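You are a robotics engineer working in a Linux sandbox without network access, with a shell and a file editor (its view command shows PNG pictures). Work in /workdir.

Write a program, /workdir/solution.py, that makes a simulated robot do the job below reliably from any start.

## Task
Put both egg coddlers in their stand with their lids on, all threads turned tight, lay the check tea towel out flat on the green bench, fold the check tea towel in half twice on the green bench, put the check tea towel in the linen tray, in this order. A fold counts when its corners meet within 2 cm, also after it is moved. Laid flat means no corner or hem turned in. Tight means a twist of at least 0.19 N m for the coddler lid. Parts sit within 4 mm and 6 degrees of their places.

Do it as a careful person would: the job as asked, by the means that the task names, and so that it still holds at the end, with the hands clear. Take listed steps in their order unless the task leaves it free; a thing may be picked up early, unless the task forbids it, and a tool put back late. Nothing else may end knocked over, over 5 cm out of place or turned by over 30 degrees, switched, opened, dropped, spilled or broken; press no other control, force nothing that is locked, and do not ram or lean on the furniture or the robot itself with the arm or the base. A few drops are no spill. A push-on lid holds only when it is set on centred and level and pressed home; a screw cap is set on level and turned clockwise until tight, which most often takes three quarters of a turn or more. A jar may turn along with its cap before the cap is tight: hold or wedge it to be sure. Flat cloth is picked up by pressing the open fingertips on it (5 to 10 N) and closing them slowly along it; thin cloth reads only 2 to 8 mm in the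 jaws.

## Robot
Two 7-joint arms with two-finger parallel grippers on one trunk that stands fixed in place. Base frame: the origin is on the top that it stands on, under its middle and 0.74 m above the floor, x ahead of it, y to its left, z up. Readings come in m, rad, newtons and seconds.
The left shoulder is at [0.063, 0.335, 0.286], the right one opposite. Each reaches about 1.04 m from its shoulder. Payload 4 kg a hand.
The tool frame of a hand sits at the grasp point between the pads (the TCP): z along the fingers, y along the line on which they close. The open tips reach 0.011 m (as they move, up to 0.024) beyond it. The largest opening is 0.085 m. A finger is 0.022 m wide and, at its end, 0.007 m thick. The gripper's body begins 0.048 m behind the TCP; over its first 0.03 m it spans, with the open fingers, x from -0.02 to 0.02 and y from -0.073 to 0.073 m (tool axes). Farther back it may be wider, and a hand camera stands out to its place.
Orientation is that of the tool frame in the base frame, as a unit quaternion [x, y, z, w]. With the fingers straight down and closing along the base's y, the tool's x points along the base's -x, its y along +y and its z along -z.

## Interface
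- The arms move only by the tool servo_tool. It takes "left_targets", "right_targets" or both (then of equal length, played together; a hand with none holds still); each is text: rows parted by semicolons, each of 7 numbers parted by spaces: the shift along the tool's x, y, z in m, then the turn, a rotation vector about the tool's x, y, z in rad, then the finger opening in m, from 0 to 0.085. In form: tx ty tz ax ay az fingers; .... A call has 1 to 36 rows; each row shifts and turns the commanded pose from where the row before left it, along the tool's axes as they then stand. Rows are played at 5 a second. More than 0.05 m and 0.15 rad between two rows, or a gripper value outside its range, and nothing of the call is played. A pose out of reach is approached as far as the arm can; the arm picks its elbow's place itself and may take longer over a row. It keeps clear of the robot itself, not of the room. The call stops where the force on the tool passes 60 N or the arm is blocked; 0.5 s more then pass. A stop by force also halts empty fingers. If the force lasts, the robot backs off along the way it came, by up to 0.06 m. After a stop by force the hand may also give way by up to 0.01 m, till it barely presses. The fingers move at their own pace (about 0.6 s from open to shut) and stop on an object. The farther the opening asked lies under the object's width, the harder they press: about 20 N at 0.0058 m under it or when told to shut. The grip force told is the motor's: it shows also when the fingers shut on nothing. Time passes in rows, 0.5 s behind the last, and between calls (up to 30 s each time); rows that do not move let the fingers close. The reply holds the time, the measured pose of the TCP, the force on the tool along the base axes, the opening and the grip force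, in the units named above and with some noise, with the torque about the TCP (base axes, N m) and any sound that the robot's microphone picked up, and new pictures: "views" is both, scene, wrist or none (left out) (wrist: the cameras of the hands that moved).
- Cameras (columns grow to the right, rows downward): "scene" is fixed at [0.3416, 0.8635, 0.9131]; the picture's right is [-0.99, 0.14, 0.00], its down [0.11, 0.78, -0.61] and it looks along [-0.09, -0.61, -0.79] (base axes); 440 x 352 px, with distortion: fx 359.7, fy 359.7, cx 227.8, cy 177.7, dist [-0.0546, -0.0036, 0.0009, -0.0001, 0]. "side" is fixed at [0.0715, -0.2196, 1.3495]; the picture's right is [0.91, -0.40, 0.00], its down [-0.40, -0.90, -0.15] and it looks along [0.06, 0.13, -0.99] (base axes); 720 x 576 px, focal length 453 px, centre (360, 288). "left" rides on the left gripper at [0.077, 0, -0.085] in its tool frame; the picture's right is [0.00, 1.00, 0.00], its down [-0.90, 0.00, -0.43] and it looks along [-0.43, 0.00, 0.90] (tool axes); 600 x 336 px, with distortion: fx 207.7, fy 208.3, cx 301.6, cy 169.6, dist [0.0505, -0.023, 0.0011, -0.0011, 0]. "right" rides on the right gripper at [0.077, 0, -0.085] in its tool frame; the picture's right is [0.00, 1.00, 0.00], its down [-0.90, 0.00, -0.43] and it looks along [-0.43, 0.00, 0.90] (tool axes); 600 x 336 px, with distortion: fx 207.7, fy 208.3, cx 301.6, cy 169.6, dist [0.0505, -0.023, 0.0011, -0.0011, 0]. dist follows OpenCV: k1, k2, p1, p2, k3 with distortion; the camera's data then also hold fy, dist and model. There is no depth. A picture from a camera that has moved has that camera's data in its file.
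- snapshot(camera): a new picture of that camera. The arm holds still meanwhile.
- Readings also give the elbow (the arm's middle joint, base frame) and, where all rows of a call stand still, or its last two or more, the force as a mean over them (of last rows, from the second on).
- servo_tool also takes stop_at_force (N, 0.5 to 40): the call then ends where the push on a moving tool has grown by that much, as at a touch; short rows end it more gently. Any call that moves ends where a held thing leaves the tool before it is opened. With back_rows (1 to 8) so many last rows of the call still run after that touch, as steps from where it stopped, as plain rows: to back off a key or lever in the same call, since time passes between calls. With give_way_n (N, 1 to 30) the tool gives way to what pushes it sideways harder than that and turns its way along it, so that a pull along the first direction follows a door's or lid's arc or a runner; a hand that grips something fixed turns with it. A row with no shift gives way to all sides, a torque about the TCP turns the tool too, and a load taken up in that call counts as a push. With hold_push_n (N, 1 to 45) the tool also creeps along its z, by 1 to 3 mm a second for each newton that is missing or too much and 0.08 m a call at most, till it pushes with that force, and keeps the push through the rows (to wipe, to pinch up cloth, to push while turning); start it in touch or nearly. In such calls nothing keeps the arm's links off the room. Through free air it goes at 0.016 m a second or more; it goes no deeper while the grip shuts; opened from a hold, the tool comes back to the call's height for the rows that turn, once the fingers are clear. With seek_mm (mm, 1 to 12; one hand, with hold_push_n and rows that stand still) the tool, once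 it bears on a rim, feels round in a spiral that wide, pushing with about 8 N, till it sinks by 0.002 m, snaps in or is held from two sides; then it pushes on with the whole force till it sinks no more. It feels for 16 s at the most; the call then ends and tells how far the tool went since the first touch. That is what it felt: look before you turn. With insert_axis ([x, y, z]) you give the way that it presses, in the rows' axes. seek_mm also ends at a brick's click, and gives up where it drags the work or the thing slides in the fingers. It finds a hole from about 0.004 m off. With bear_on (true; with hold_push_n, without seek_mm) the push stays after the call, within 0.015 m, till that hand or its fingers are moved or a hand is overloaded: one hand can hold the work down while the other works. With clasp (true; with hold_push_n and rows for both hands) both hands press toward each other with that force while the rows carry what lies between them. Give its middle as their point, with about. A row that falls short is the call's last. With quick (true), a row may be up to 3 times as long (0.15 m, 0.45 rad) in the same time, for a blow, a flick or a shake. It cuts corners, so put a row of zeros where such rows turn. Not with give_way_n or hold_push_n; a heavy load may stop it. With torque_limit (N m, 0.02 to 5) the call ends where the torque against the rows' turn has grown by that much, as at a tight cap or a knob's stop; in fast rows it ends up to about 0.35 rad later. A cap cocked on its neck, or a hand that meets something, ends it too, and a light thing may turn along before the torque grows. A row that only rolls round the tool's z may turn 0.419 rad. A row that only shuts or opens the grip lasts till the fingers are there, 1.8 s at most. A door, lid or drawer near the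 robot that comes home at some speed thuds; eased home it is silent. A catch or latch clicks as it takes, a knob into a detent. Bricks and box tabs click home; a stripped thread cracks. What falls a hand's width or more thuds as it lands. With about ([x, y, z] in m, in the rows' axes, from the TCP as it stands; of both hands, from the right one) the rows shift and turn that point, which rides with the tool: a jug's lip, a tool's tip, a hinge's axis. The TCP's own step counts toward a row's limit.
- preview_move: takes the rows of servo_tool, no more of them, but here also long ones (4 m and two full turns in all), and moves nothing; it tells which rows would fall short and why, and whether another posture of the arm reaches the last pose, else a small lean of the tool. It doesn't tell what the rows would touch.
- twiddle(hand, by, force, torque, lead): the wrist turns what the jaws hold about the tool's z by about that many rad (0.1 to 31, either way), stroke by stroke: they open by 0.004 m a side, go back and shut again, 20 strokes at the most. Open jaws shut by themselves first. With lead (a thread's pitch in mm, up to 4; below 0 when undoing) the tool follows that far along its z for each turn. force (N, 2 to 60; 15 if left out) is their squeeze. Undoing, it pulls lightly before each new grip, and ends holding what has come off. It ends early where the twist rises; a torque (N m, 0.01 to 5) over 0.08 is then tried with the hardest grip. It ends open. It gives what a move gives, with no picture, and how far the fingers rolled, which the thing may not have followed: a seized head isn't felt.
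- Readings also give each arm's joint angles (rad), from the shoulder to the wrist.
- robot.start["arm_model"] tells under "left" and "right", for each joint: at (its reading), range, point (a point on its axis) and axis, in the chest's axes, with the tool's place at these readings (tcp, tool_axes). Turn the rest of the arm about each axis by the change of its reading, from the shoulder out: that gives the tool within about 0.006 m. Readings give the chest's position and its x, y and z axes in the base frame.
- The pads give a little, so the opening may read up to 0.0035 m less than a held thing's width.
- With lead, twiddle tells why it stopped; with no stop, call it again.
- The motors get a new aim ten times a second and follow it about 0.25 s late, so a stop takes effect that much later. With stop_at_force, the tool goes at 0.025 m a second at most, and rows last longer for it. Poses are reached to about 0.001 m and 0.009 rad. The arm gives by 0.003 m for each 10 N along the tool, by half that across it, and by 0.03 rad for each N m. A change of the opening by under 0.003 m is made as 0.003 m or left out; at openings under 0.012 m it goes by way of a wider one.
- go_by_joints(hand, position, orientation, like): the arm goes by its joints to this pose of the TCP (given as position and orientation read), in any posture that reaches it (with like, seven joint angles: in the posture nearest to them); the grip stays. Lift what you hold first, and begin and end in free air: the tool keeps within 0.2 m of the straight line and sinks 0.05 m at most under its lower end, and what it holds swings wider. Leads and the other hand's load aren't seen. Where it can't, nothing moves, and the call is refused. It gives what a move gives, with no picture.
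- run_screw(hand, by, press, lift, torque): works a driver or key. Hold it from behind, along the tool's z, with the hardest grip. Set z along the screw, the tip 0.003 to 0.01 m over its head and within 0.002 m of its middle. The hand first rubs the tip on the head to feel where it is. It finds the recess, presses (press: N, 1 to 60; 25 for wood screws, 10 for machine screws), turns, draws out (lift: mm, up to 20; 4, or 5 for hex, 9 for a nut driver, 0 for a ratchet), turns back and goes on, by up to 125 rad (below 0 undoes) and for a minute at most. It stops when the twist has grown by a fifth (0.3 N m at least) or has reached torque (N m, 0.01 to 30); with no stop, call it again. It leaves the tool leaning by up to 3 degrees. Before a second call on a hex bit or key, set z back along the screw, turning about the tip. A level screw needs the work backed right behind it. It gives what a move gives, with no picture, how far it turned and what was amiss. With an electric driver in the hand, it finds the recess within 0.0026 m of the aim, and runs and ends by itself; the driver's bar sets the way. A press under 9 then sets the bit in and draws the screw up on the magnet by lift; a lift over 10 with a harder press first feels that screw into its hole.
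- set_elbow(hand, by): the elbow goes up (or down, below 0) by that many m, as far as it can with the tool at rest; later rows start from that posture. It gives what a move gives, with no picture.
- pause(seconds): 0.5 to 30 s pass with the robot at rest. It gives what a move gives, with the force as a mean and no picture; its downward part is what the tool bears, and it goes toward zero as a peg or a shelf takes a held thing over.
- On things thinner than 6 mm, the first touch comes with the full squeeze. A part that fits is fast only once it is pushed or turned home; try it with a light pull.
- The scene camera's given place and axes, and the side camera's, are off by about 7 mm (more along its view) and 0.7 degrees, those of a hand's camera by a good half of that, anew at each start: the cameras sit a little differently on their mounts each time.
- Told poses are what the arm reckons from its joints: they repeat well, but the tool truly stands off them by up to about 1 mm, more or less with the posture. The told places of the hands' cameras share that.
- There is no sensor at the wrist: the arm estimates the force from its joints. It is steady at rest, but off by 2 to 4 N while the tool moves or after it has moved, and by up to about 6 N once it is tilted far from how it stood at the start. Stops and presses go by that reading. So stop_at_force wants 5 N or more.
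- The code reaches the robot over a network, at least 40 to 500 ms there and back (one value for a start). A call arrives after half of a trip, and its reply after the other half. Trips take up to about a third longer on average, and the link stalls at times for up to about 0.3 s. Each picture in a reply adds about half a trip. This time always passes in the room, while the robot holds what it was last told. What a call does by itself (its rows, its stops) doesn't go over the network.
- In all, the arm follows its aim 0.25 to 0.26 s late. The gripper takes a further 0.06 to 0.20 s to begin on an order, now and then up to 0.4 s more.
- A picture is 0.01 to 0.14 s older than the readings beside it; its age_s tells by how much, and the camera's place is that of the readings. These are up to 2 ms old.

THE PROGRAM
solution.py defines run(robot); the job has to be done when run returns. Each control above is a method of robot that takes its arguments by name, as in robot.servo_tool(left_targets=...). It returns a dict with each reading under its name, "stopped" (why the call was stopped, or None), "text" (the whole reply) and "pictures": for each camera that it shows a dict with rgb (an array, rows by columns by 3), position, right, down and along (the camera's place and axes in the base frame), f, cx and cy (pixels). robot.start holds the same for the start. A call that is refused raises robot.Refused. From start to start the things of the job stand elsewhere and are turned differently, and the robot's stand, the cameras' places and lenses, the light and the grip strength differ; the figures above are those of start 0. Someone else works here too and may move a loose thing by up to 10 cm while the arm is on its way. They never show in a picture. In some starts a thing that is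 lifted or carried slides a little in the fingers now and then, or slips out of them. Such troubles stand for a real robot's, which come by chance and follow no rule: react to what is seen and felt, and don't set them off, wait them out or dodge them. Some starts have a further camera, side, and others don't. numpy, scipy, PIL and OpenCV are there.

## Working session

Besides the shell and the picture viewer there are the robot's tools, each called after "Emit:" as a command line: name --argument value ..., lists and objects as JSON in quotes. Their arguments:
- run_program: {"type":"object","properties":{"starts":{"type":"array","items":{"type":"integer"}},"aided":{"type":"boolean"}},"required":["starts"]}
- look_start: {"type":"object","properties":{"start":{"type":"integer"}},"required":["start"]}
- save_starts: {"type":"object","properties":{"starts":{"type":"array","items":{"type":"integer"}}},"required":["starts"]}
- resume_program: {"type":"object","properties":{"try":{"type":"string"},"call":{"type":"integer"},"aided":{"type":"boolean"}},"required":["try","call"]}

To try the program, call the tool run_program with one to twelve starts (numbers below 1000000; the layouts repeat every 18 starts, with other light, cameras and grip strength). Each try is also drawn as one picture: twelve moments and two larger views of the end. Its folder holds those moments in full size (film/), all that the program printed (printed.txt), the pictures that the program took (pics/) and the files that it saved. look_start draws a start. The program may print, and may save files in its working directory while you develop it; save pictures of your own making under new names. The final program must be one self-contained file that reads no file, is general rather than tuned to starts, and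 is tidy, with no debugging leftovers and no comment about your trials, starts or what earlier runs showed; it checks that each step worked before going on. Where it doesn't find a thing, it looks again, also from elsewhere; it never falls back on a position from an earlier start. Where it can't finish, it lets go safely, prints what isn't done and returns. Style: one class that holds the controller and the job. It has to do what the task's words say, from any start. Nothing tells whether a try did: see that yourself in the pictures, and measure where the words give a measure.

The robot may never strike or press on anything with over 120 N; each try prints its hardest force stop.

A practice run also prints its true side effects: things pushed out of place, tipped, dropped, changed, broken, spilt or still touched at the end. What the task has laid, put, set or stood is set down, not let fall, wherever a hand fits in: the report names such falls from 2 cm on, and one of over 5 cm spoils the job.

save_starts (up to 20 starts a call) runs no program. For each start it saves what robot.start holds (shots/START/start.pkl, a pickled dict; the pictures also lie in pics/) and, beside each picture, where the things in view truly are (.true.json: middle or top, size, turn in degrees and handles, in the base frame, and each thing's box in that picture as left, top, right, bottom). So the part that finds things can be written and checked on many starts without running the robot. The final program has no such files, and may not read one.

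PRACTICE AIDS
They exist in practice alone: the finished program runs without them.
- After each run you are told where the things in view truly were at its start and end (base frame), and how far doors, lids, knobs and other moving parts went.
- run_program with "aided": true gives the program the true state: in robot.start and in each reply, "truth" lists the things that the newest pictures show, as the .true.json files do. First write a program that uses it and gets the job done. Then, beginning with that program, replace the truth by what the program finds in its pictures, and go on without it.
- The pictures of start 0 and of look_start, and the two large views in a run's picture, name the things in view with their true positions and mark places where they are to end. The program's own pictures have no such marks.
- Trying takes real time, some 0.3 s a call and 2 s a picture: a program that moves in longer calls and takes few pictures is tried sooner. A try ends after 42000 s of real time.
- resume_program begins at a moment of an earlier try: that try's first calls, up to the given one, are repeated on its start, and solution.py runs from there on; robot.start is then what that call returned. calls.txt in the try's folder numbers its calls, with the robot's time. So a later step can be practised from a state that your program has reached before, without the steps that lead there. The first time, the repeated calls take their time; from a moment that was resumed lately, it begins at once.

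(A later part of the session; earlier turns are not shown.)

```bash
cd /workdir; cat src/00_head.py src/10_motion.py
```

```text
"""Close two egg coddlers and stand them in their stand; spread, fold and stow a tea towel.

A pose is the vector (x, y, z, yaw, tilt, roll). The hand camera sits on the side that yaw points to;
a positive tilt swings the fingers from straight down toward that side, a positive roll to its left.
"""
import cv2
import numpy as np
from scipy import ndimage, optimize
from scipy.spatial.transform import Rotation

HANDS = ("left", "right")
OPEN = 0.085
TO_WRIST = 0.31
SHOULDER = 0.286
MAST = ((0.0, 0.0, 0.025, 2.0), (0.0, 0.0, 0.055, 0.12))   # upright cylinders: x, y, radius, top

BENCH_DEPTH = 0.68
CELL = 0.004                        # grain of the maps of the bench
SURVEY = (((0.32, 0.14, 0.33, -1.57, 0.2), (0.4, 0.3, 0.33, 0, 0.15), (0.3, 0.3, 0.33, 1.57, 0.3),
           (0.24, 0.54, 0.33, 1.57, 0.15)),
          ((0.12, 0.62, 0.25, 1.57, 0), (0.42, 0.5, 0.25, 0, 0.1), (0.42, 0.1, 0.25, 0, 0.1)),
          ((0.3, 0.5, 0.22, 0.8, -0.1), (0.28, 0.12, 0.22, -0.8, -0.1), (0.36, -0.12, 0.3, -1.57, 0.3)))

WELL, WELL_FLOOR = 0.036, 0.012     # a well's distance from the stand's middle, and its floor
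LID_RESTS = 0.0525                  # height of a lid's lower edge while it rests loose on a jar
SEATED = 0.0897                     # the TCP is below this while it presses on a lid that is home
FEEL = 0.001 * np.array([(0, 0), (3, 0), (-3, 0), (0, 3), (0, -3), (6, 0), (-6, 0), (9, 0), (-9, 0)])
SWEEP = 5.4                         # turn of one screwing stroke
BULK = {"jar": [(0.027, 0.058)], "lid": [(0.029, 0.013), (0.012, 0.035)],
        "coddler": [(0.029, 0.063), (0.012, 0.085)]}                      # radius and top
GRIPS = {"jar": (0.053, 0.028), "lid": (0.0236, 0.0155), "coddler": (0.0236, 0.065)}   # width, height of tips

LONG, SHORT = 0.432, 0.314          # the towel's sides
FINE = 0.002                        # grain of the map of the towel
TIP = 0.026                         # height of the TCP while the fingertips stand on cloth
BITE = 0.031                        # how far from a hem it is pinched
RUN_UP = 0.014                      # a scooping finger comes down this far outside the cloth
TRAY = np.array([0.1375, 0.1075])   # half of the tray's length and width


def wrap(angle):
    return (angle + np.pi) % (2 * np.pi) - np.pi


def heading(angle):
    return np.stack([np.cos(angle), np.sin(angle)], -1)


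def bearing(vector):
    return np.arctan2(vector[..., 1], vector[..., 0])


def norm(vector):
    return np.linalg.norm(vector, axis=-1)


def unit(vector):
    return vector / norm(vector)[..., None]


def tool_axes(pose):
    """The tool's x, y and z as the columns of a matrix, for one pose or an array of them."""
    c, s = np.cos(pose[..., 3]), np.sin(pose[..., 3])
    ct, st = np.cos(pose[..., 4]), np.sin(pose[..., 4])
    x, y, z = (np.stack(axis, -1) for axis in ((ct * c, ct * s, st), (s, -c, 0 * c), (st * c, st * s, -ct)))
    cr, sr = np.cos(pose[..., 5:]), np.sin(pose[..., 5:])
    return np.stack([x, cr * y + sr * z, cr * z - sr * y], -1)


def stance(place, z=0.0, yaw=0.0, tilt=0.0):
    """The pose, or the poses, at these places."""
    place = np.asarray(place, float)
    return np.stack(np.broadcast_arrays(place[..., 0], place[..., 1], z, yaw, tilt, 0), -1)


def leftward(vector):
    return vector[..., ::-1] * [-1, 1]


def raised(pose, by):
    return pose + stance((0, 0), by)


def at_height(pose, z):
    pose = np.array(pose, float)
    pose[..., 2] = z
    return pose


def blend(start, end, steps):
    """Evenly spaced states after start, up to end, along the last axis but one."""
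    share = np.linspace(0, 1, steps + 1)[1:, None]
    return start[..., None, :] + share * (end - start)[..., None, :]


def tip_reach(gap):
    """How far the fingertips stand beyond the TCP at this opening."""
    return np.interp(gap, [0, 0.035, 0.058, OPEN], [0.027, 0.0255, 0.021, 0.012])


def hand_balls(gap):
    """Balls (x, y, z, radius) in the tool frame that cover the hand; the first two are the tips."""
    tip, half = tip_reach(gap), gap / 2
    pairs = [(0, half + 0.002, tip - 0.008, 0.008), (0, half + 0.005, tip - 0.026, 0.012),
             (0, half + 0.012, -0.035, 0.017), (0, max(half + 0.01, 0.04), -0.065, 0.021),
             (0, 0.015, -0.115, 0.04), (0.085, 0.033, -0.097, 0.022)]
    middle = [(0.08, 0, -0.097, 0.022), (0, 0, -0.07, 0.022)]
    middle += [(0, 0, -back, 0.047) for back in (0.16, 0.21, 0.26, TO_WRIST)]
    return np.array([(x, side * y, z, r) for x, y, z, r in pairs for side in (1, -1)] + middle)


def cylinder_gap(balls, cylinders):
    """Distances between balls (..., 4) and upright cylinders (n, 4), as (..., n)."""
    across = norm(balls[..., None, :2] - cylinders[:, :2]) - cylinders[:, 2]
    above = balls[..., None, 2] - cylinders[:, 3]
    outside = np.hypot(np.maximum(across, 0), np.maximum(above, 0))
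    return outside + np.minimum(np.maximum(across, above), 0) - balls[..., None, 3]


def grid(x0, x1, y0, y1, cell):
    """Places on the bench as a picture: rows run along x and columns along y."""
    return np.stack(np.meshgrid(np.arange(x0, x1, cell), np.arange(y0, y1, cell), indexing="ij"), -1)


def sample(image, pixels):
    return cv2.remap(image, pixels, None, cv2.INTER_LINEAR)


def largest(mask, weights=1):
    """The connected part of a mask that holds the most weight."""
    labels, count = ndimage.label(mask)
    sums = ndimage.sum_labels(mask * weights, labels, np.arange(count + 1))
    return (labels == np.argmax(sums)) & mask


def summit(values):
    """Row and column of the highest value, to a fraction, and that value (0 if it lies on the edge)."""
    row, column = np.unravel_index(np.argmax(values), values.shape)
    if not (0 < row < values.shape[0] - 1 and 0 < column < values.shape[1] - 1):
        return np.array([row, column], float), 0.0
    lines = np.array([values[row - 1:row + 2, column], values[row, column - 1:column + 2]])
    return [row, column] + lines @ (-0.5, 0, 0.5) / (lines @ (-1, 2, -1) + 1e-9), values[row, column]


def body(*rings, core=(0, 0)):
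    """Points of a convex body: level rings (radius, height), drawn out round a core of these half sizes."""
    out = heading((np.arange(32) + 0.5) * np.pi / 16)
    return np.vstack([np.c_[radius * out + np.sign(out) * core, np.full(32, z)] for radius, z in rings])


SHAPES = {"jar": body((0.0268, 0.02), (0.0268, 0.046), (0.0244, 0.0562)),
          "lid": body((0.028, 0.011), (0.0095, 0.0335)),
          "coddler": body((0.0268, 0.02), (0.0268, 0.046), (0.028, 0.061), (0.0095, 0.0835)),
          "stand": body((0.0305, 0.001), (0.0305, 0.0105), core=(0.0405, 0.005)),
          "tray": body((0.013, 0.001), (0.013, 0.027), core=(0.126, 0.095))}
LOOKS = {"jar": ("grey", 0.046), "lid": ("grey", 0.011), "coddler": ("grey", 0.058),
         "stand": ("brown", 0.01), "tray": ("tan", 0.025)}   # the layer that shows a thing, height of its outline


class Job:
    """The controller of the two arms, and the job that they do."""

    def __init__(self, robot):
        self.robot = robot
        self.now = dict(robot.start)
        self.grip = {hand: OPEN for hand in HANDS}
        chest = np.array(self.now["chest position"])
        self.arms = {}
        for hand in HANDS:
            arm = {key: np.array(value, float) for key, value in robot.start["arm_model"][hand].items()}
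            arm["point"] += chest
            arm["tcp"] += chest
            arm["axis"] /= norm(arm["axis"])[:, None]
            arm["tool_axes"] = Rotation.from_matrix(arm["tool_axes"].T).as_matrix()
            self.arms[hand] = arm
        self.base = {hand: self.arms[hand]["point"][0, :2] for hand in HANDS}
        self.mount = {hand: np.zeros(6) for hand in HANDS}
        self.bench = {"back": -0.1}
        self.things, self.settled, self.cloth, self.overview = [], [], np.zeros((0, 2)), []
        self.taken = self.towel = self.tray_home = self.folds = None
        self.lane, self.lane_clear, self.misses = 0.0, False, 0
        self.chance = np.random.default_rng(0)

    # ------------------------------------------------------------------ readings and rows

    def call(self, control, **arguments):
        try:
            reply = getattr(self.robot, control)(**arguments)
        except self.robot.Refused as refusal:
            raise RuntimeError(f"the robot refused {control}: {refusal}") from refusal
        self.now.update(reply)
        return reply

    def pose(self, hand):
        axes = Rotation.from_quat(self.now[hand + "_orientation"]).as_matrix()
        return np.r_[self.now[hand + "_position"], bearing(axes[:, 0]), np.arcsin(axes[2, 0]),
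                     np.arctan2(-axes[2, 1], -axes[2, 2])]

    def gap(self, hand):
        return self.now[hand + "_finger_gap"]

    def play(self, paths, grips=None, **options):
        """Play one row for each pose of the hands' paths. Returns why it stopped, or None."""
        texts = {}
        for hand, path in paths.items():
            places = np.vstack([self.now[hand + "_position"], path[:, :3]])
            turns = Rotation.concatenate([Rotation.from_quat(self.now[hand + "_orientation"]),
                                          Rotation.from_matrix(tool_axes(path))])
            back = turns[:-1].inv()
            openings = np.broadcast_to((grips or {}).get(hand, self.grip[hand]), len(path))
            rows = np.c_[back.apply(np.diff(places, axis=0)), (back * turns[1:]).as_rotvec(), openings]
            texts[hand] = [" ".join(f"{value:.5f}" for value in row) for row in rows]
            self.grip[hand] = float(openings[-1])
        for first in range(0, len(path), 36):
            targets = {hand + "_targets": "; ".join(rows[first:first + 36]) for hand, rows in texts.items()}
            stopped = self.call("servo_tool", **targets, **options)["stopped"]
            if stopped:
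                return stopped
        return None

    def roll(self, hand, turns, grips, **options):
        """Rows that stay in place and only roll about the fingers or work them."""
        turns, grips = np.broadcast_arrays(turns, grips)
        self.grip[hand] = float(grips[-1])
        rows = "; ".join(f"0 0 0 0 0 {turn:.4f} {grip:.4f}" for turn, grip in zip(turns, grips))
        return self.call("servo_tool", **{hand + "_targets": rows}, **options)["stopped"]

    def fingers(self, hand, opening):
        self.roll(hand, [0], opening)
        return self.gap(hand)

    def paced(self, corners, step=0.042, ease=False):
        """Rows along the lines through the hands' corners, all hands keeping time."""
        lines = {}
        for hand, way in corners.items():
            lines[hand] = np.vstack([self.pose(hand), way])
            lines[hand][0, 3] = lines[hand][1, 3] - wrap(lines[hand][1, 3] - lines[hand][0, 3])
        moves = np.stack([np.diff(line, axis=0) for line in lines.values()])
        effort = np.maximum(norm(moves[..., :3]) / step, norm(moves[..., 3:]) / 0.135).max(0)
        clock = np.r_[0, np.cumsum(effort + 1e-6)]
        share = np.linspace(0, 1, int(clock[-1] * (1.5 if ease else 1)) + 2)[1:]
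        ticks = clock[-1] * (share ** 2 * (3 - 2 * share) if ease else share)
        return {hand: np.stack([np.interp(ticks, clock, column) for column in line.T], -1)
                for hand, line in lines.items()}

    def move(self, hand, way, grip=None, step=0.042, **options):
        """Go in straight lines through one pose or several. Returns why it stopped, or None."""
        return self.play(self.paced({hand: way}, step), None if grip is None else {hand: grip}, **options)

    def go(self, hand, way, **options):
        """A move through free air, which has to arrive."""
        stopped = self.move(hand, way, **options)
        if stopped or norm(self.pose(hand)[:3] - np.atleast_2d(way)[-1, :3]) > 0.012:
            raise RuntimeError(f"the {hand} hand did not arrive: {stopped or 'out of reach'}")

    # ------------------------------------------------------------------ planning

    def chain(self, hand, angles):
        """Joint points, joint axes, TCP and tool axes for a batch of joint angles."""
        arm = self.arms[hand]
        turn, shift = np.tile(np.eye(3), (len(angles), 1, 1)), np.zeros((len(angles), 3))
        points, axes = [], []
        for point, axis, angle in zip(arm["point"], arm["axis"], (angles - arm["at"]).T):
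            points.append(turn @ point + shift)
            axes.append(turn @ axis)
            turn = turn @ Rotation.from_rotvec(angle[:, None] * axis).as_matrix()
            shift = points[-1] - turn @ point
        return np.stack(points, 1), np.stack(axes, 1), turn @ arm["tcp"] + shift, turn @ arm["tool_axes"]

    def arm_balls(self, hand, angles, gap):
        """Balls that cover the hand, then the forearm, then the upper arm, in the base frame."""
        points, _, tcp, axes = self.chain(hand, angles)
        local = hand_balls(gap)
        centres = np.concatenate([tcp[:, None] + local[:, :3] @ axes.transpose(0, 2, 1),
                                  blend(points[:, 5], points[:, 3], 4), blend(points[:, 3], points[:, 1], 5)], 1)
        radii = np.r_[local[:, 3], [0.05] * 9]
        return np.concatenate([centres, np.broadcast_to(radii[:, None], centres.shape[:2] + (1,))], -1)

    def follow(self, hand, paths, angles=None):
        """Joint angles along a batch of paths, as the servo would find them, and what they miss by."""
        angles = np.broadcast_to(self.now[hand + "_joint angles"] if angles is None else angles, (len(paths), 7))
        course, misses, limits = [], [], self.arms[hand]["range"]
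        for poses in paths.transpose(1, 0, 2):
            for _ in range(3):
                points, axes, tcp, turned = self.chain(hand, angles)
                twist = Rotation.from_matrix(tool_axes(poses) @ turned.transpose(0, 2, 1)).as_rotvec()
                error = np.c_[poses[:, :3] - tcp, twist]
                slopes = np.concatenate([np.cross(axes, tcp[:, None] - points), axes], -1)
                square = slopes.transpose(0, 2, 1) @ slopes + 1e-4 * np.eye(6)
                ease = np.clip(angles, limits[:, 0] + 0.25, limits[:, 1] - 0.25) - angles
                rest = error[..., None] - slopes.transpose(0, 2, 1) @ ease[..., None]
                angles = angles + np.clip(ease + (slopes @ np.linalg.solve(square, rest))[..., 0], -0.4, 0.4)
            course.append(angles)
            misses.append(norm(error[:, :3]))
        return np.stack(course, 1), np.stack(misses, 1)

    def slack(self, hand, paths, gap=None, skip=(), angles=None, beside=None):
        """For each path, the least room (m) that it leaves to joint limits, the robot and the things.

        beside holds the joint angles of the other arm along the paths, if that moves too.
        """
        course, misses = self.follow(hand, paths, angles)
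        limits = self.arms[hand]["range"]
        rooms = [0.12 * np.minimum(course - limits[:, 0], limits[:, 1] - course).min(-1),
                 0.12 * (course[..., 3] - 0.35), 0.05 - 10 * misses]
        balls = self.arm_balls(hand, course.reshape(-1, 7), self.grip[hand] if gap is None else gap)
        balls = balls.reshape(course.shape[:2] + (-1, 4))
        other = HANDS[hand == "left"]
        fixed = np.array(MAST + ((*self.base[other], 0.05, 0.35),))
        rooms.append(cylinder_gap(balls, fixed).min((-1, -2)) - 0.012)
        rooms.append(cylinder_gap(balls[:, :, :-7], np.array([(*self.base[hand], 0.05, 0.35)])).min((-1, -2)) - 0.012)
        rooms.append((balls[..., 0] - balls[..., 3]).min(-1) - self.bench["back"] - 0.01)
        rooms.append((balls[:, :, 2:, 2] - balls[:, :, 2:, 3]).min(-1) + 0.01)
        things = [cylinder for thing in self.things if not any(thing is one for one in skip)
                  for cylinder in self.cylinders(thing)]
        if things:
            rooms.append(2 * cylinder_gap(balls, np.array(things)).min((-1, -2)))
        if beside is None:
            theirs = self.arm_balls(other, np.array([self.now[other + "_joint angles"]]), self.grip[other])[0]
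        else:
            theirs = self.arm_balls(other, beside.reshape(-1, 7), gap).reshape(course.shape[:2] + (1, -1, 4))
        apart = norm(balls[..., None, :3] - theirs[..., :3]) - balls[..., None, 3] - theirs[..., 3]
        rooms = np.array(rooms + [apart.min((-1, -2)) - 0.012])
        if angles is None:      # a tight spot that the arm is in already must not keep it from leaving
            rooms -= np.minimum(rooms[..., :1] - 0.01, 0) * np.linspace(1, 0, rooms.shape[-1])
        return np.min(rooms, axis=(0, 2))

    def twist(self, hand, poses):
        """How far the hand is turned in these poses from the way that its arm points."""
        return wrap(poses[..., 3] - bearing(poses[..., :2] - self.base[hand]))

    def routes(self, hand, start, goals, over, varied=False):
        """Paths from start to the goals: up to the height over, round the arm's base, and down.

        Varied ones, but for the first, swerve to the arm's own side and time their parts by chance.
        """
        start, goals = np.broadcast_arrays(start, goals)
        ends = []
        for pose in (start, goals):
            away = pose[..., :2] - self.base[hand]
            ends.append(np.stack([norm(away), bearing(away), np.maximum(pose[..., 2], over),
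                                  self.twist(hand, pose), pose[..., 4], pose[..., 5]], -1))
        share, swerve = np.linspace(0, 1, 17)[:, None], 0
        if varied:
            amount = np.linspace(0, 1, len(goals))[:, None, None] ** 0.5
            late, early = 0.4 * amount * self.chance.random((2, len(goals), 1, 6))
            swerve = amount * self.chance.random(late.shape) * np.sin(np.pi * share)
            swerve *= (0.08, np.sign(self.base[hand][1]), 0.1, 0, 0, 0)
            share = np.clip((share - late) / (1 - late - early), 0, 1)
        polar = ends[0][..., None, :] + share * (ends[1] - ends[0])[..., None, :] + swerve
        arc = np.concatenate([self.base[hand] + polar[..., :1] * heading(polar[..., 1]), polar[..., 2:]], -1)
        arc[..., 3] += polar[..., 1]
        first, last = arc[..., 0, :], arc[..., -1, :]
        return np.concatenate([blend(at_height(first, start[..., 2]), first, 3), arc[..., 1:, :],
                               blend(last, at_height(last, goals[..., 2]), 5)], -2)

    def pick_route(self, hand, goals, over, gap=None, skip=(), merit=0.0):
        """The best of the routes to several goals that would all do, or None if none is free."""
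        start = self.pose(hand)
        paths = self.routes(hand, start, goals, over)
        room = self.slack(hand, paths, gap, skip)
        turning = norm(paths[:, -1, 3:] - paths[:, 0, 3:])
        best = np.argmax(np.minimum(room, 0.03) + np.where(room > 0, merit - 0.002 * turning, -1))
        return paths[best] if room[best] > 0 else None

    def elbow_up(self, hand, pose):
        """Joint angles that reach a pose with the elbow up."""
        azimuth, sense = bearing(pose[:2] - self.base[hand]), np.sign(self.arms[hand]["axis"][0, 2])
        seed = [sense * azimuth, 0.4, 0, 1.8, 0, 1.0, sense * wrap(pose[3] - azimuth)]
        return self.follow(hand, np.tile(pose, (1, 4, 1)), np.array(seed))[0][0, -1]

    def rest(self, hand):
        return stance(self.base[hand] + [0.32, 0], 0.33, 0, 0.15)

    def unwind(self, hand, pose):
        """Go by the joints to a pose in free air, into the posture with the elbow up."""
        self.call("go_by_joints", hand=hand, position=pose[:3].tolist(), like=self.elbow_up(hand, pose).tolist(),
                  orientation=Rotation.from_matrix(tool_axes(pose)).as_quat().tolist())

    def lift_elbow(self, hand, slump=0.01):
        """Bring an elbow that has swung sideways, and so sunk by more than slump, back up."""
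        points = self.chain(hand, np.array([self.now[hand + "_joint angles"]]))[0][0]
        line = (points[5] - points[1]) / norm(points[5] - points[1])
        out = points[3] - points[1] - line * (line @ (points[3] - points[1]))
        missing = norm(out) * norm(line[:2]) - out[2]
        if missing > slump:
            self.call("set_elbow", hand=hand, by=float(missing))

    def planned(self, hand, plan):
        """The path that plan() gives from here or, failing that, from a fresh posture."""
        self.lift_elbow(hand, 0.07)
        path = plan()
        if path is None:
            here = self.pose(hand)
            away = here[:2] - self.base[hand]
            fresh = stance(self.base[hand] + away * max(1, 0.32 / norm(away)), max(here[2], 0.22), bearing(away))
            self.move(hand, self.routes(hand, here, fresh, 0.22))
            self.unwind(hand, fresh)
            path = plan()
        return path

    def travel(self, hand, goals, grip=None, over=0.2, needed=True):
        """Take the empty hand through the air to one of these poses, the earlier ones preferred."""
        goals = np.atleast_2d(goals)
        if norm(self.pose(hand)[:3] - goals[0, :3]) < 0.005 and abs(wrap(self.pose(hand)[3] - goals[0, 3])) < 0.05:
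            return True
        path = self.planned(hand, lambda: self.pick_route(hand, goals, over, grip, merit=-0.003 * np.arange(len(goals))))
        if path is not None:
            self.go(hand, path, grip=grip)
        elif needed:
            raise RuntimeError(f"the {hand} hand finds no free way")
        return path is not None

    def park(self, hand):
        side = np.sign(self.base[hand][1])
        self.travel(hand, self.rest(hand) + stance((0, side * 0.05)), grip=OPEN)
        self.lift_elbow(hand)
```

```bash
cd /workdir; cat src/20_camera.py
```

```text
    # ------------------------------------------------------------------ cameras

    def look(self, hand):
        """A new picture from this hand's camera."""
        picture = dict(self.call("snapshot", camera=hand)["pictures"][hand])
        picture.update(hand=hand, gaps={side: self.gap(side) for side in HANDS},
                       angles={side: np.array([self.now[side + "_joint angles"]]) for side in HANDS})
        return self.develop(picture)

    def develop(self, picture):
        """Add to a picture where the robot does not hide the view, and its colours against the bench's."""
        rgb = picture["rgb"].astype(np.float32)
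        height, width = rgb.shape[:2]
        origin, rays = self.rays(picture, grid(1.5, height, 1.5, width, 4)[..., ::-1])
        balls = [self.arm_balls(side, picture["angles"][side], picture["gaps"][side])[0] for side in HANDS]
        for x, y, radius, top in MAST + tuple((*self.base[side], 0.05, 0.3) for side in HANDS):
            balls.append([(x, y, z, radius + 0.006) for z in np.arange(0.02, min(top, 0.6), radius * 0.8)])
        balls = np.vstack(balls)
        offsets = balls[:, :3] - origin
        reach = norm(offsets) ** 2 - (balls[:, 3] + 0.003) ** 2
        hidden = (rays @ offsets[reach > 0.001].T > np.sqrt(reach[reach > 0.001])).any(-1)
        hidden = np.uint8(cv2.resize(np.float32(hidden), (width, height)) > 0.2)
        dark = np.uint8(cv2.blur(rgb.max(-1), (3, 3)) < 0.45 * np.percentile(rgb[..., 1], 75))
        hidden = cv2.dilate(hidden | dark & cv2.dilate(hidden, np.ones((41, 41))), np.ones((5, 5))) > 0
        level = np.log(cv2.GaussianBlur(rgb, (0, 0), 0.6) + 8)
        tint = level[..., ::2] - level[..., 1:2]
        clear = tint[~hidden][::5]
        green = np.median(clear[clear @ (0.6, 0.4) < np.percentile(clear @ (0.6, 0.4), 12)], axis=0)
        for _ in range(3):
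            green = np.median(clear[norm(clear - green) < 0.09], axis=0)
        tint -= green
        pale, warm = tint @ np.float32([0.6, 0.8]), tint @ np.float32([0.8, -0.6])
        picture.update(seen=np.float32(~hidden), light=level[..., 1], pale=pale, warm=warm,
                       grey=np.clip(pale / 0.2, 0, 1) * np.clip((0.4 - warm) / 0.2, 0, 1),
                       brown=np.clip(warm / 0.7, 0, 1), tan=np.clip((warm - 0.5 * pale) / 0.3, 0, 1))
        return picture

    def camera(self, picture):
        """The camera's place and axes, with the error of its mount taken out."""
        axes = np.array([picture["right"], picture["down"], picture["along"]]).T
        mount = self.mount[picture["hand"]]
        return picture["position"] + axes @ mount[:3], axes @ Rotation.from_rotvec(mount[3:]).as_matrix()

    def project(self, picture, points):
        """Pixels of points in the base frame; far outside the picture for what it cannot show."""
        origin, axes = self.camera(picture)
        local = (points - origin) @ axes
        x, y = np.moveaxis(local[..., :2] / np.maximum(local[..., 2:], 1e-3), -1, 0)
        k1, k2, p1, p2, k3 = picture.get("dist", [0] * 5)
        r2 = x * x + y * y
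        bulge = 1 + r2 * (k1 + r2 * (k2 + r2 * k3))
        u = picture["cx"] + picture["f"] * (x * bulge + 2 * p1 * x * y + p2 * (r2 + 2 * x * x))
        v = picture["cy"] + picture.get("fy", picture["f"]) * (y * bulge + p1 * (r2 + 2 * y * y) + 2 * p2 * x * y)
        return np.where(r2[..., None] < 2.6, np.stack([u, v], -1), -99).astype(np.float32)

    def rays(self, picture, pixels):
        """The camera's place, and the unit directions in which these pixels look."""
        lens = np.array([[picture["f"], 0, picture["cx"]], [0, picture.get("fy", picture["f"]), picture["cy"]],
                         [0, 0, 1]])
        flat = cv2.undistortPoints(np.float64(pixels).reshape(-1, 1, 2), lens, np.float64(picture.get("dist", [0] * 5)))
        origin, axes = self.camera(picture)
        rays = np.c_[flat[:, 0], np.ones(len(flat))] @ axes.T
        return origin, (rays / norm(rays)[:, None]).reshape(pixels.shape[:-1] + (3,))

    def from_above(self, picture, places, z, *layers):
        """Whether each of a grid of places at height z is in view, and the named layers there."""
        pixels = self.project(picture, np.dstack([places, np.full(places.shape[:2], z)]))
        return [sample(picture["seen"], pixels) > 0.99] + [sample(picture[layer], pixels) for layer in layers]

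    def calibrate(self, pictures):
        """Find the error of a hand camera's mount from marks that several of its pictures show."""
        hand, cell, half, play = pictures[0]["hand"], 0.0015, 9, 12
        places = grid(0.1, 0.56, -0.4, 0.6, cell)
        views = [self.from_above(picture, places, 0.012, "light", "warm", "pale") for picture in pictures]
        whole = [cv2.erode(np.uint8(view[0]), np.ones((2 * half + 7,) * 2)) for view in views]
        views = [np.dstack(view[1:]) for view in views]
        on_bench, tracks = self.inside_bench(places) > 0.02, []
        for first, view in enumerate(views):
            matt = cv2.dilate(np.uint8((view[..., 1] > 0.12) & (view[..., 2] > 0.17) & on_bench), np.ones((9, 9)))
            marks = cv2.goodFeaturesToTrack(view[..., 0].copy(), 60, 0.02, 7, mask=whole[first] & matt, blockSize=5)
            for column, row in np.int32([] if marks is None else marks[:, 0]):
                patch = view[row - half:row + half + 1, column - half:column + half + 1]
                track = np.full((len(views), 2), np.nan)
                for index, other in enumerate(views):
                    reach = half + play
                    if min(row, column) < reach or not whole[index][row, column]:
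                        continue
                    window = other[row - reach:row + reach + 1, column - reach:column + reach + 1]
                    match = cv2.matchTemplate(window, patch, cv2.TM_CCOEFF_NORMED)
                    spot, score = summit(match)
                    if score > 0.8:
                        place = np.r_[places[row, column] + (spot - play) * cell, 0.012]
                        track[index] = self.project(pictures[index], place)
                if np.isfinite(track[:, 0]).sum() > 1:
                    tracks.append(track)
        if len(tracks) < 20:
            raise RuntimeError(f"the {hand} camera shows too few marks to be calibrated")
        found = np.isfinite(tracks)[..., :1]
        tracks = np.where(found, tracks, 100.0)
        spread = np.repeat([0.003, 0.005], 3)

        def misfit(mount):
            self.mount[hand] = mount * spread
            origins, rays = zip(*(self.rays(picture, tracks[:, index]) for index, picture in enumerate(pictures)))
            origins, rays = np.array(origins), np.stack(rays, 1)
            across = (np.eye(3) - rays[..., None] * rays[..., None, :]) * found[..., None]
            points = np.linalg.solve(across.sum(1), (across @ origins[..., None]).sum(1))[:, None, :, 0]
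            misses = (across @ (points - origins)[..., None])[..., 0] / norm(points - origins)[..., None]
            misses = misses[found[..., 0]].ravel() / 0.002
            return np.r_[np.sign(misses) * np.sqrt(np.log1p(misses ** 2)), 2 * mount]

        self.mount[hand] = optimize.least_squares(misfit, np.zeros(6)).x * spread

    @staticmethod
    def points(thing):
        return Rotation.from_rotvec([0, 0, thing["yaw"]]).apply(SHAPES[thing["kind"]]) + [*thing["at"], thing["z"]]

    def contrast(self, picture, thing, state, offset):
        """How sharply the picture changes from thing to bench at each seen point of its outline."""
        pixels = self.project(picture, self.points(dict(thing, at=state[:2], yaw=state[2])))
        if pixels.min() == -99:
            return np.zeros(0)
        hull = cv2.convexHull(pixels)[:, 0]
        hull = np.vstack([hull, hull[:1]])
        along = np.r_[0, np.cumsum(norm(np.diff(hull, axis=0)))]
        rim = np.stack([np.interp(np.arange(72) / 72 * along[-1], along, line) for line in hull.T], -1)
        out = (np.roll(rim, -1, 0) - np.roll(rim, 1, 0))[:, ::-1] * [1, -1]
        sides = np.float32(rim + np.array([-offset, offset])[:, None, None] * out / (norm(out)[:, None] + 1e-9))
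        inside, outside = sample(picture[LOOKS[thing["kind"]][0]], sides)
        return (inside - outside)[sample(picture["seen"], sides).min(0) > 0.99]

    def fit(self, thing, pictures, reach=0.006):
        """Move a thing's outline to where it fits the pictures best. Returns how well it does, up to 1."""
        free = 3 if thing["kind"] in ("stand", "tray") else 2
        state = np.r_[thing["at"], thing["yaw"]]
        scale = np.array([1, 1, 12])[:free]

        def edges(values, offset):
            return np.concatenate([self.contrast(picture, thing, np.r_[values, state[free:]], offset)
                                   for picture in pictures])

        for offset, step in ((4, reach), (1.6, 0.002)):
            simplex = state[:free] + np.vstack([np.zeros(free), step * np.diag(scale)])
            state[:free] = optimize.minimize(lambda values: -np.sum(edges(values, offset)), state[:free],
                                             method="Nelder-Mead",
                                             options=dict(initial_simplex=simplex, xatol=1e-4, fatol=1)).x
        thing.update(at=state[:2].copy(), yaw=state[2])
        found = edges(state[:free], 2.5)
        return found.sum() / max(len(found), 50)

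    # ------------------------------------------------------------------ finding things

    def mosaic(self, pictures, places, z, layer):
        """The mean of a layer over the pictures that show each place, and how many do."""
        seen, values = np.array([self.from_above(picture, places, z, layer) for picture in pictures]).swapaxes(0, 1)
        return (seen * values).sum(0) / np.maximum(seen.sum(0), 1), seen.sum(0)

    def measure_bench(self, pictures):
        places = grid(0.26, 0.7, -0.8, 0.9, CELL)
        pale, count = self.mosaic(pictures, places, 0, "pale")
        bare = (np.hypot(pale, self.mosaic(pictures, places, 0, "warm")[0]) < 0.11) & (count > 0)
        bare = ndimage.binary_opening(bare, np.ones((9, 9)))
        front, ys = places[bare.sum(1) > 60, 0, 0].max() - 0.007, places[0, bare.any(0), 1]
        self.bench = {"back": front - BENCH_DEPTH, "front": front, "right": ys.min() + 0.008, "left": ys.max() - 0.008}

    def inside_bench(self, places):
        """How far these places lie inside the bench's edges."""
        x, y = places[..., 0], places[..., 1]
        return np.min([x - self.bench["back"], self.bench["front"] - x,
                       y - self.bench["right"], self.bench["left"] - y], axis=0)

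    def search(self, kind, pictures, most):
        """Up to this many things of a kind that the pictures may show, each with its score."""
        places = grid(-0.3, 0.7, -0.8, 0.9, CELL)
        layer, z = LOOKS[kind]
        evidence = np.float32(self.mosaic(pictures, places, z, layer)[0] * (self.inside_bench(places) > 0.005))
        yaws = np.arange(0, np.pi, np.pi / 24) if kind in ("stand", "tray") else [0.0]
        half = int(norm(SHAPES[kind][:, :2]).max() / CELL) + 6
        responses = []
        for yaw in yaws:
            inside = np.zeros((2 * half + 1,) * 2, np.uint8)
            outline = self.points(dict(kind=kind, at=(0, 0), z=0, yaw=yaw))[:, 1::-1] / CELL + half
            cv2.fillConvexPoly(inside, cv2.convexHull(np.int32(outline.round())), 1)
            ring = cv2.dilate(inside, np.ones((9, 9))) - cv2.dilate(inside, np.ones((3, 3)))
            responses.append(cv2.filter2D(evidence, -1, inside / inside.sum() - ring / ring.sum()))
        response, best_yaw = np.max(responses, axis=0), np.argmax(responses, axis=0)
        found = []
        while len(found) < most and response.max() > 0.12:
            index = np.unravel_index(np.argmax(response), response.shape)
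            response[norm(places - places[index]) < 0.04] = 0
            thing = dict(kind=kind, at=places[index], z=0.0, yaw=yaws[best_yaw[index]])
            if kind in ("jar", "coddler") and any(norm(thing["at"] - well) < 0.02 for well in self.wells()):
                thing["z"] = WELL_FLOOR
            self.fit(thing, pictures)
            thing["score"] = self.likeness(thing, pictures)
            found.append(thing)
        return found

    def likeness(self, thing, pictures):
        """High where the outline shows nearly all round. A dark middle is a jar's mouth, and no lid."""
        state = np.r_[thing["at"], thing["yaw"]]
        edges = np.concatenate([self.contrast(picture, thing, state, 2.5) for picture in pictures])
        if len(edges) < 20:
            return 0.0
        score = (edges.mean() + np.percentile(edges, 25)) / 2 * min(1, len(edges) / 72)
        if thing["kind"] in ("lid", "coddler"):
            top = body((0.012, BULK[thing["kind"]][0][1]), (0.055, 0)).reshape(2, -1, 3) + [*thing["at"], thing["z"]]
            shades = []
            for picture in pictures:
                pixels = self.project(picture, top)
                if sample(picture["seen"], pixels).mean() > 0.85:
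                    shades.append(np.diff(np.median(sample(picture["light"], pixels), axis=1))[0])
            score -= 0.5 * max(0, np.mean(shades or [0]) - 0.3)
        return score

    def cloth_map(self, pictures, places):
        """Where the towel lies: the largest pale patch with red marks on it."""
        pale, warm = (self.mosaic(pictures, places, 0.008, layer)[0] for layer in ("pale", "warm"))
        patches = ndimage.binary_opening((pale > 0.08) & (warm < pale + 0.12) & (self.inside_bench(places) > 0.005),
                                         iterations=round(0.012 / (places[1, 0, 0] - places[0, 0, 0])))
        return ndimage.binary_fill_holes(largest(patches, (pale > 0.15) & (warm > 0.08)))

    def sort_out(self, pictures):
        """Tell from the pictures where the stand, the tray, the towel and the coddlers' parts are."""
        places = grid(-0.3, 0.7, -0.8, 0.9, CELL)
        cloth = self.cloth_map(pictures, places)
        self.cloth = places[::2, ::2][cloth[::2, ::2]]
        self.things = self.settled + [thing for kind in ("tray", "stand")[:1 if self.settled else 2]
                                      for thing in self.search(kind, pictures, 1) if thing["score"] > 0.15]
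        guesses = [thing for kind in ("jar", "lid", "coddler") for thing in self.search(kind, pictures, 7)]
        small = []
        for thing in sorted(guesses, key=lambda thing: -thing["score"]):
            if thing["score"] > 0.18 and all(norm(thing["at"] - one["at"]) > 0.045 for one in small + self.settled):
                small.append(thing)
        self.things += [thing for thing in small if thing["kind"] != "lid"][:2 - len(self.find("coddler"))]
        self.things += [thing for thing in small if thing["kind"] == "lid"][:len(self.find("jar"))]

    def find(self, kind):
        return [thing for thing in self.things if thing["kind"] == kind]

    def wells(self):
        return [stand["at"] + side * WELL * heading(stand["yaw"]) for stand in self.find("stand") for side in (-1, 1)]

    def all_found(self):
        closed = len(self.find("coddler"))
        return ([len(self.find(kind)) for kind in ("stand", "tray", "jar", "lid")] == [1, 1, 2 - closed, 2 - closed]
                and len(self.cloth) > 0)

    def view_from(self, hand, poses):
        """Pictures from those of the poses that the hand can get to."""
        pictures = []
        for pose in poses:
            if self.travel(hand, np.r_[pose, 0], needed=False):
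                pictures.append(self.look(hand))
        return pictures

    def get_ready(self):
        """Bring both arms into their working posture, and calibrate their cameras on the towel."""
        self.overview = []
        for hand in reversed(HANDS):
            self.unwind(hand, self.rest(hand))
            self.overview.append(self.look(hand))
        self.measure_bench(self.overview)
        places = grid(-0.3, 0.7, -0.8, 0.9, CELL)
        cloth = self.cloth_map(self.overview, places)
        middle = places[cloth].mean(0) if cloth.any() else np.array([0.3, 0.0])
        for hand, first in zip(reversed(HANDS), self.overview):
            outward = bearing(middle - self.base[hand])
            pictures = [first]
            for turn, tilt, aside in ((-1.5, 0.45, 0.03), (0, -0.1, -0.02), (1.5, 0.45, 0.03), (0, 0.7, 0.12)):
                if self.travel(hand, self.viewpoints(middle, 0.2, outward + turn, tilt, aside), needed=False):
                    pictures.append(self.look(hand))
            self.calibrate(pictures)
            if hand == "right":
                self.park(hand)

    @staticmethod
    def viewpoints(place, height, yaw, tilt, short):
        """Poses of about this yaw, best first, whose TCP stays this far short of being above the place."""
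        yaws = yaw + np.array([0, 0.3, -0.3, 0.6, -0.6])
        return stance(place - short * heading(yaws), height, yaws, tilt)

    def survey(self):
        """Find everything on the bench, from more and more sides till nothing is missing."""
        self.park("right")
        pictures = [self.look("right")]
        for poses in SURVEY:
            pictures += self.view_from("left", poses)
            self.measure_bench(pictures + self.overview)
            self.sort_out(pictures)
            if self.all_found():
                return
        raise RuntimeError("some of the things cannot be found")

    def hide(self, picture, things):
        """Count the parts of a picture that show the floor, or these things, as unseen."""
        height, width = picture["seen"].shape
        origin, rays = self.rays(picture, grid(1.5, height, 1.5, width, 4)[..., ::-1])
        inside = self.inside_bench(origin + origin[2] * rays / np.maximum(-rays[..., 2:], 0.01))
        picture["seen"] *= cv2.resize(inside, (width, height)) > -0.006
        hidden = np.zeros((height, width), np.uint8)
        for thing in things:
            hull = cv2.convexHull(self.project(picture, self.points(thing)))
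            if hull.min() > -99:
                cv2.fillConvexPoly(hidden, np.int32(hull), 1)
        picture["seen"] *= 1 - cv2.dilate(hidden, np.ones((7, 7)))

    def locate(self, thing, picture, held=None):
        """Sharpen a thing's place from a close picture. It has to be where it was thought to be."""
        self.hide(picture, [other for other in self.things + [held] if other and other["kind"] in BULK
                            and norm(other["at"] - thing["at"]) > 0.02 and not (self.taken and other is self.taken[0])])
        seen = dict(thing)
        if self.fit(seen, [picture]) < 0.15 or norm(seen["at"] - thing["at"]) > 0.012:
            self.settled = [] if thing["kind"] == "stand" else self.settled
            raise RuntimeError(f"the {thing['kind']} is not where it was")
        thing.update(seen)
```

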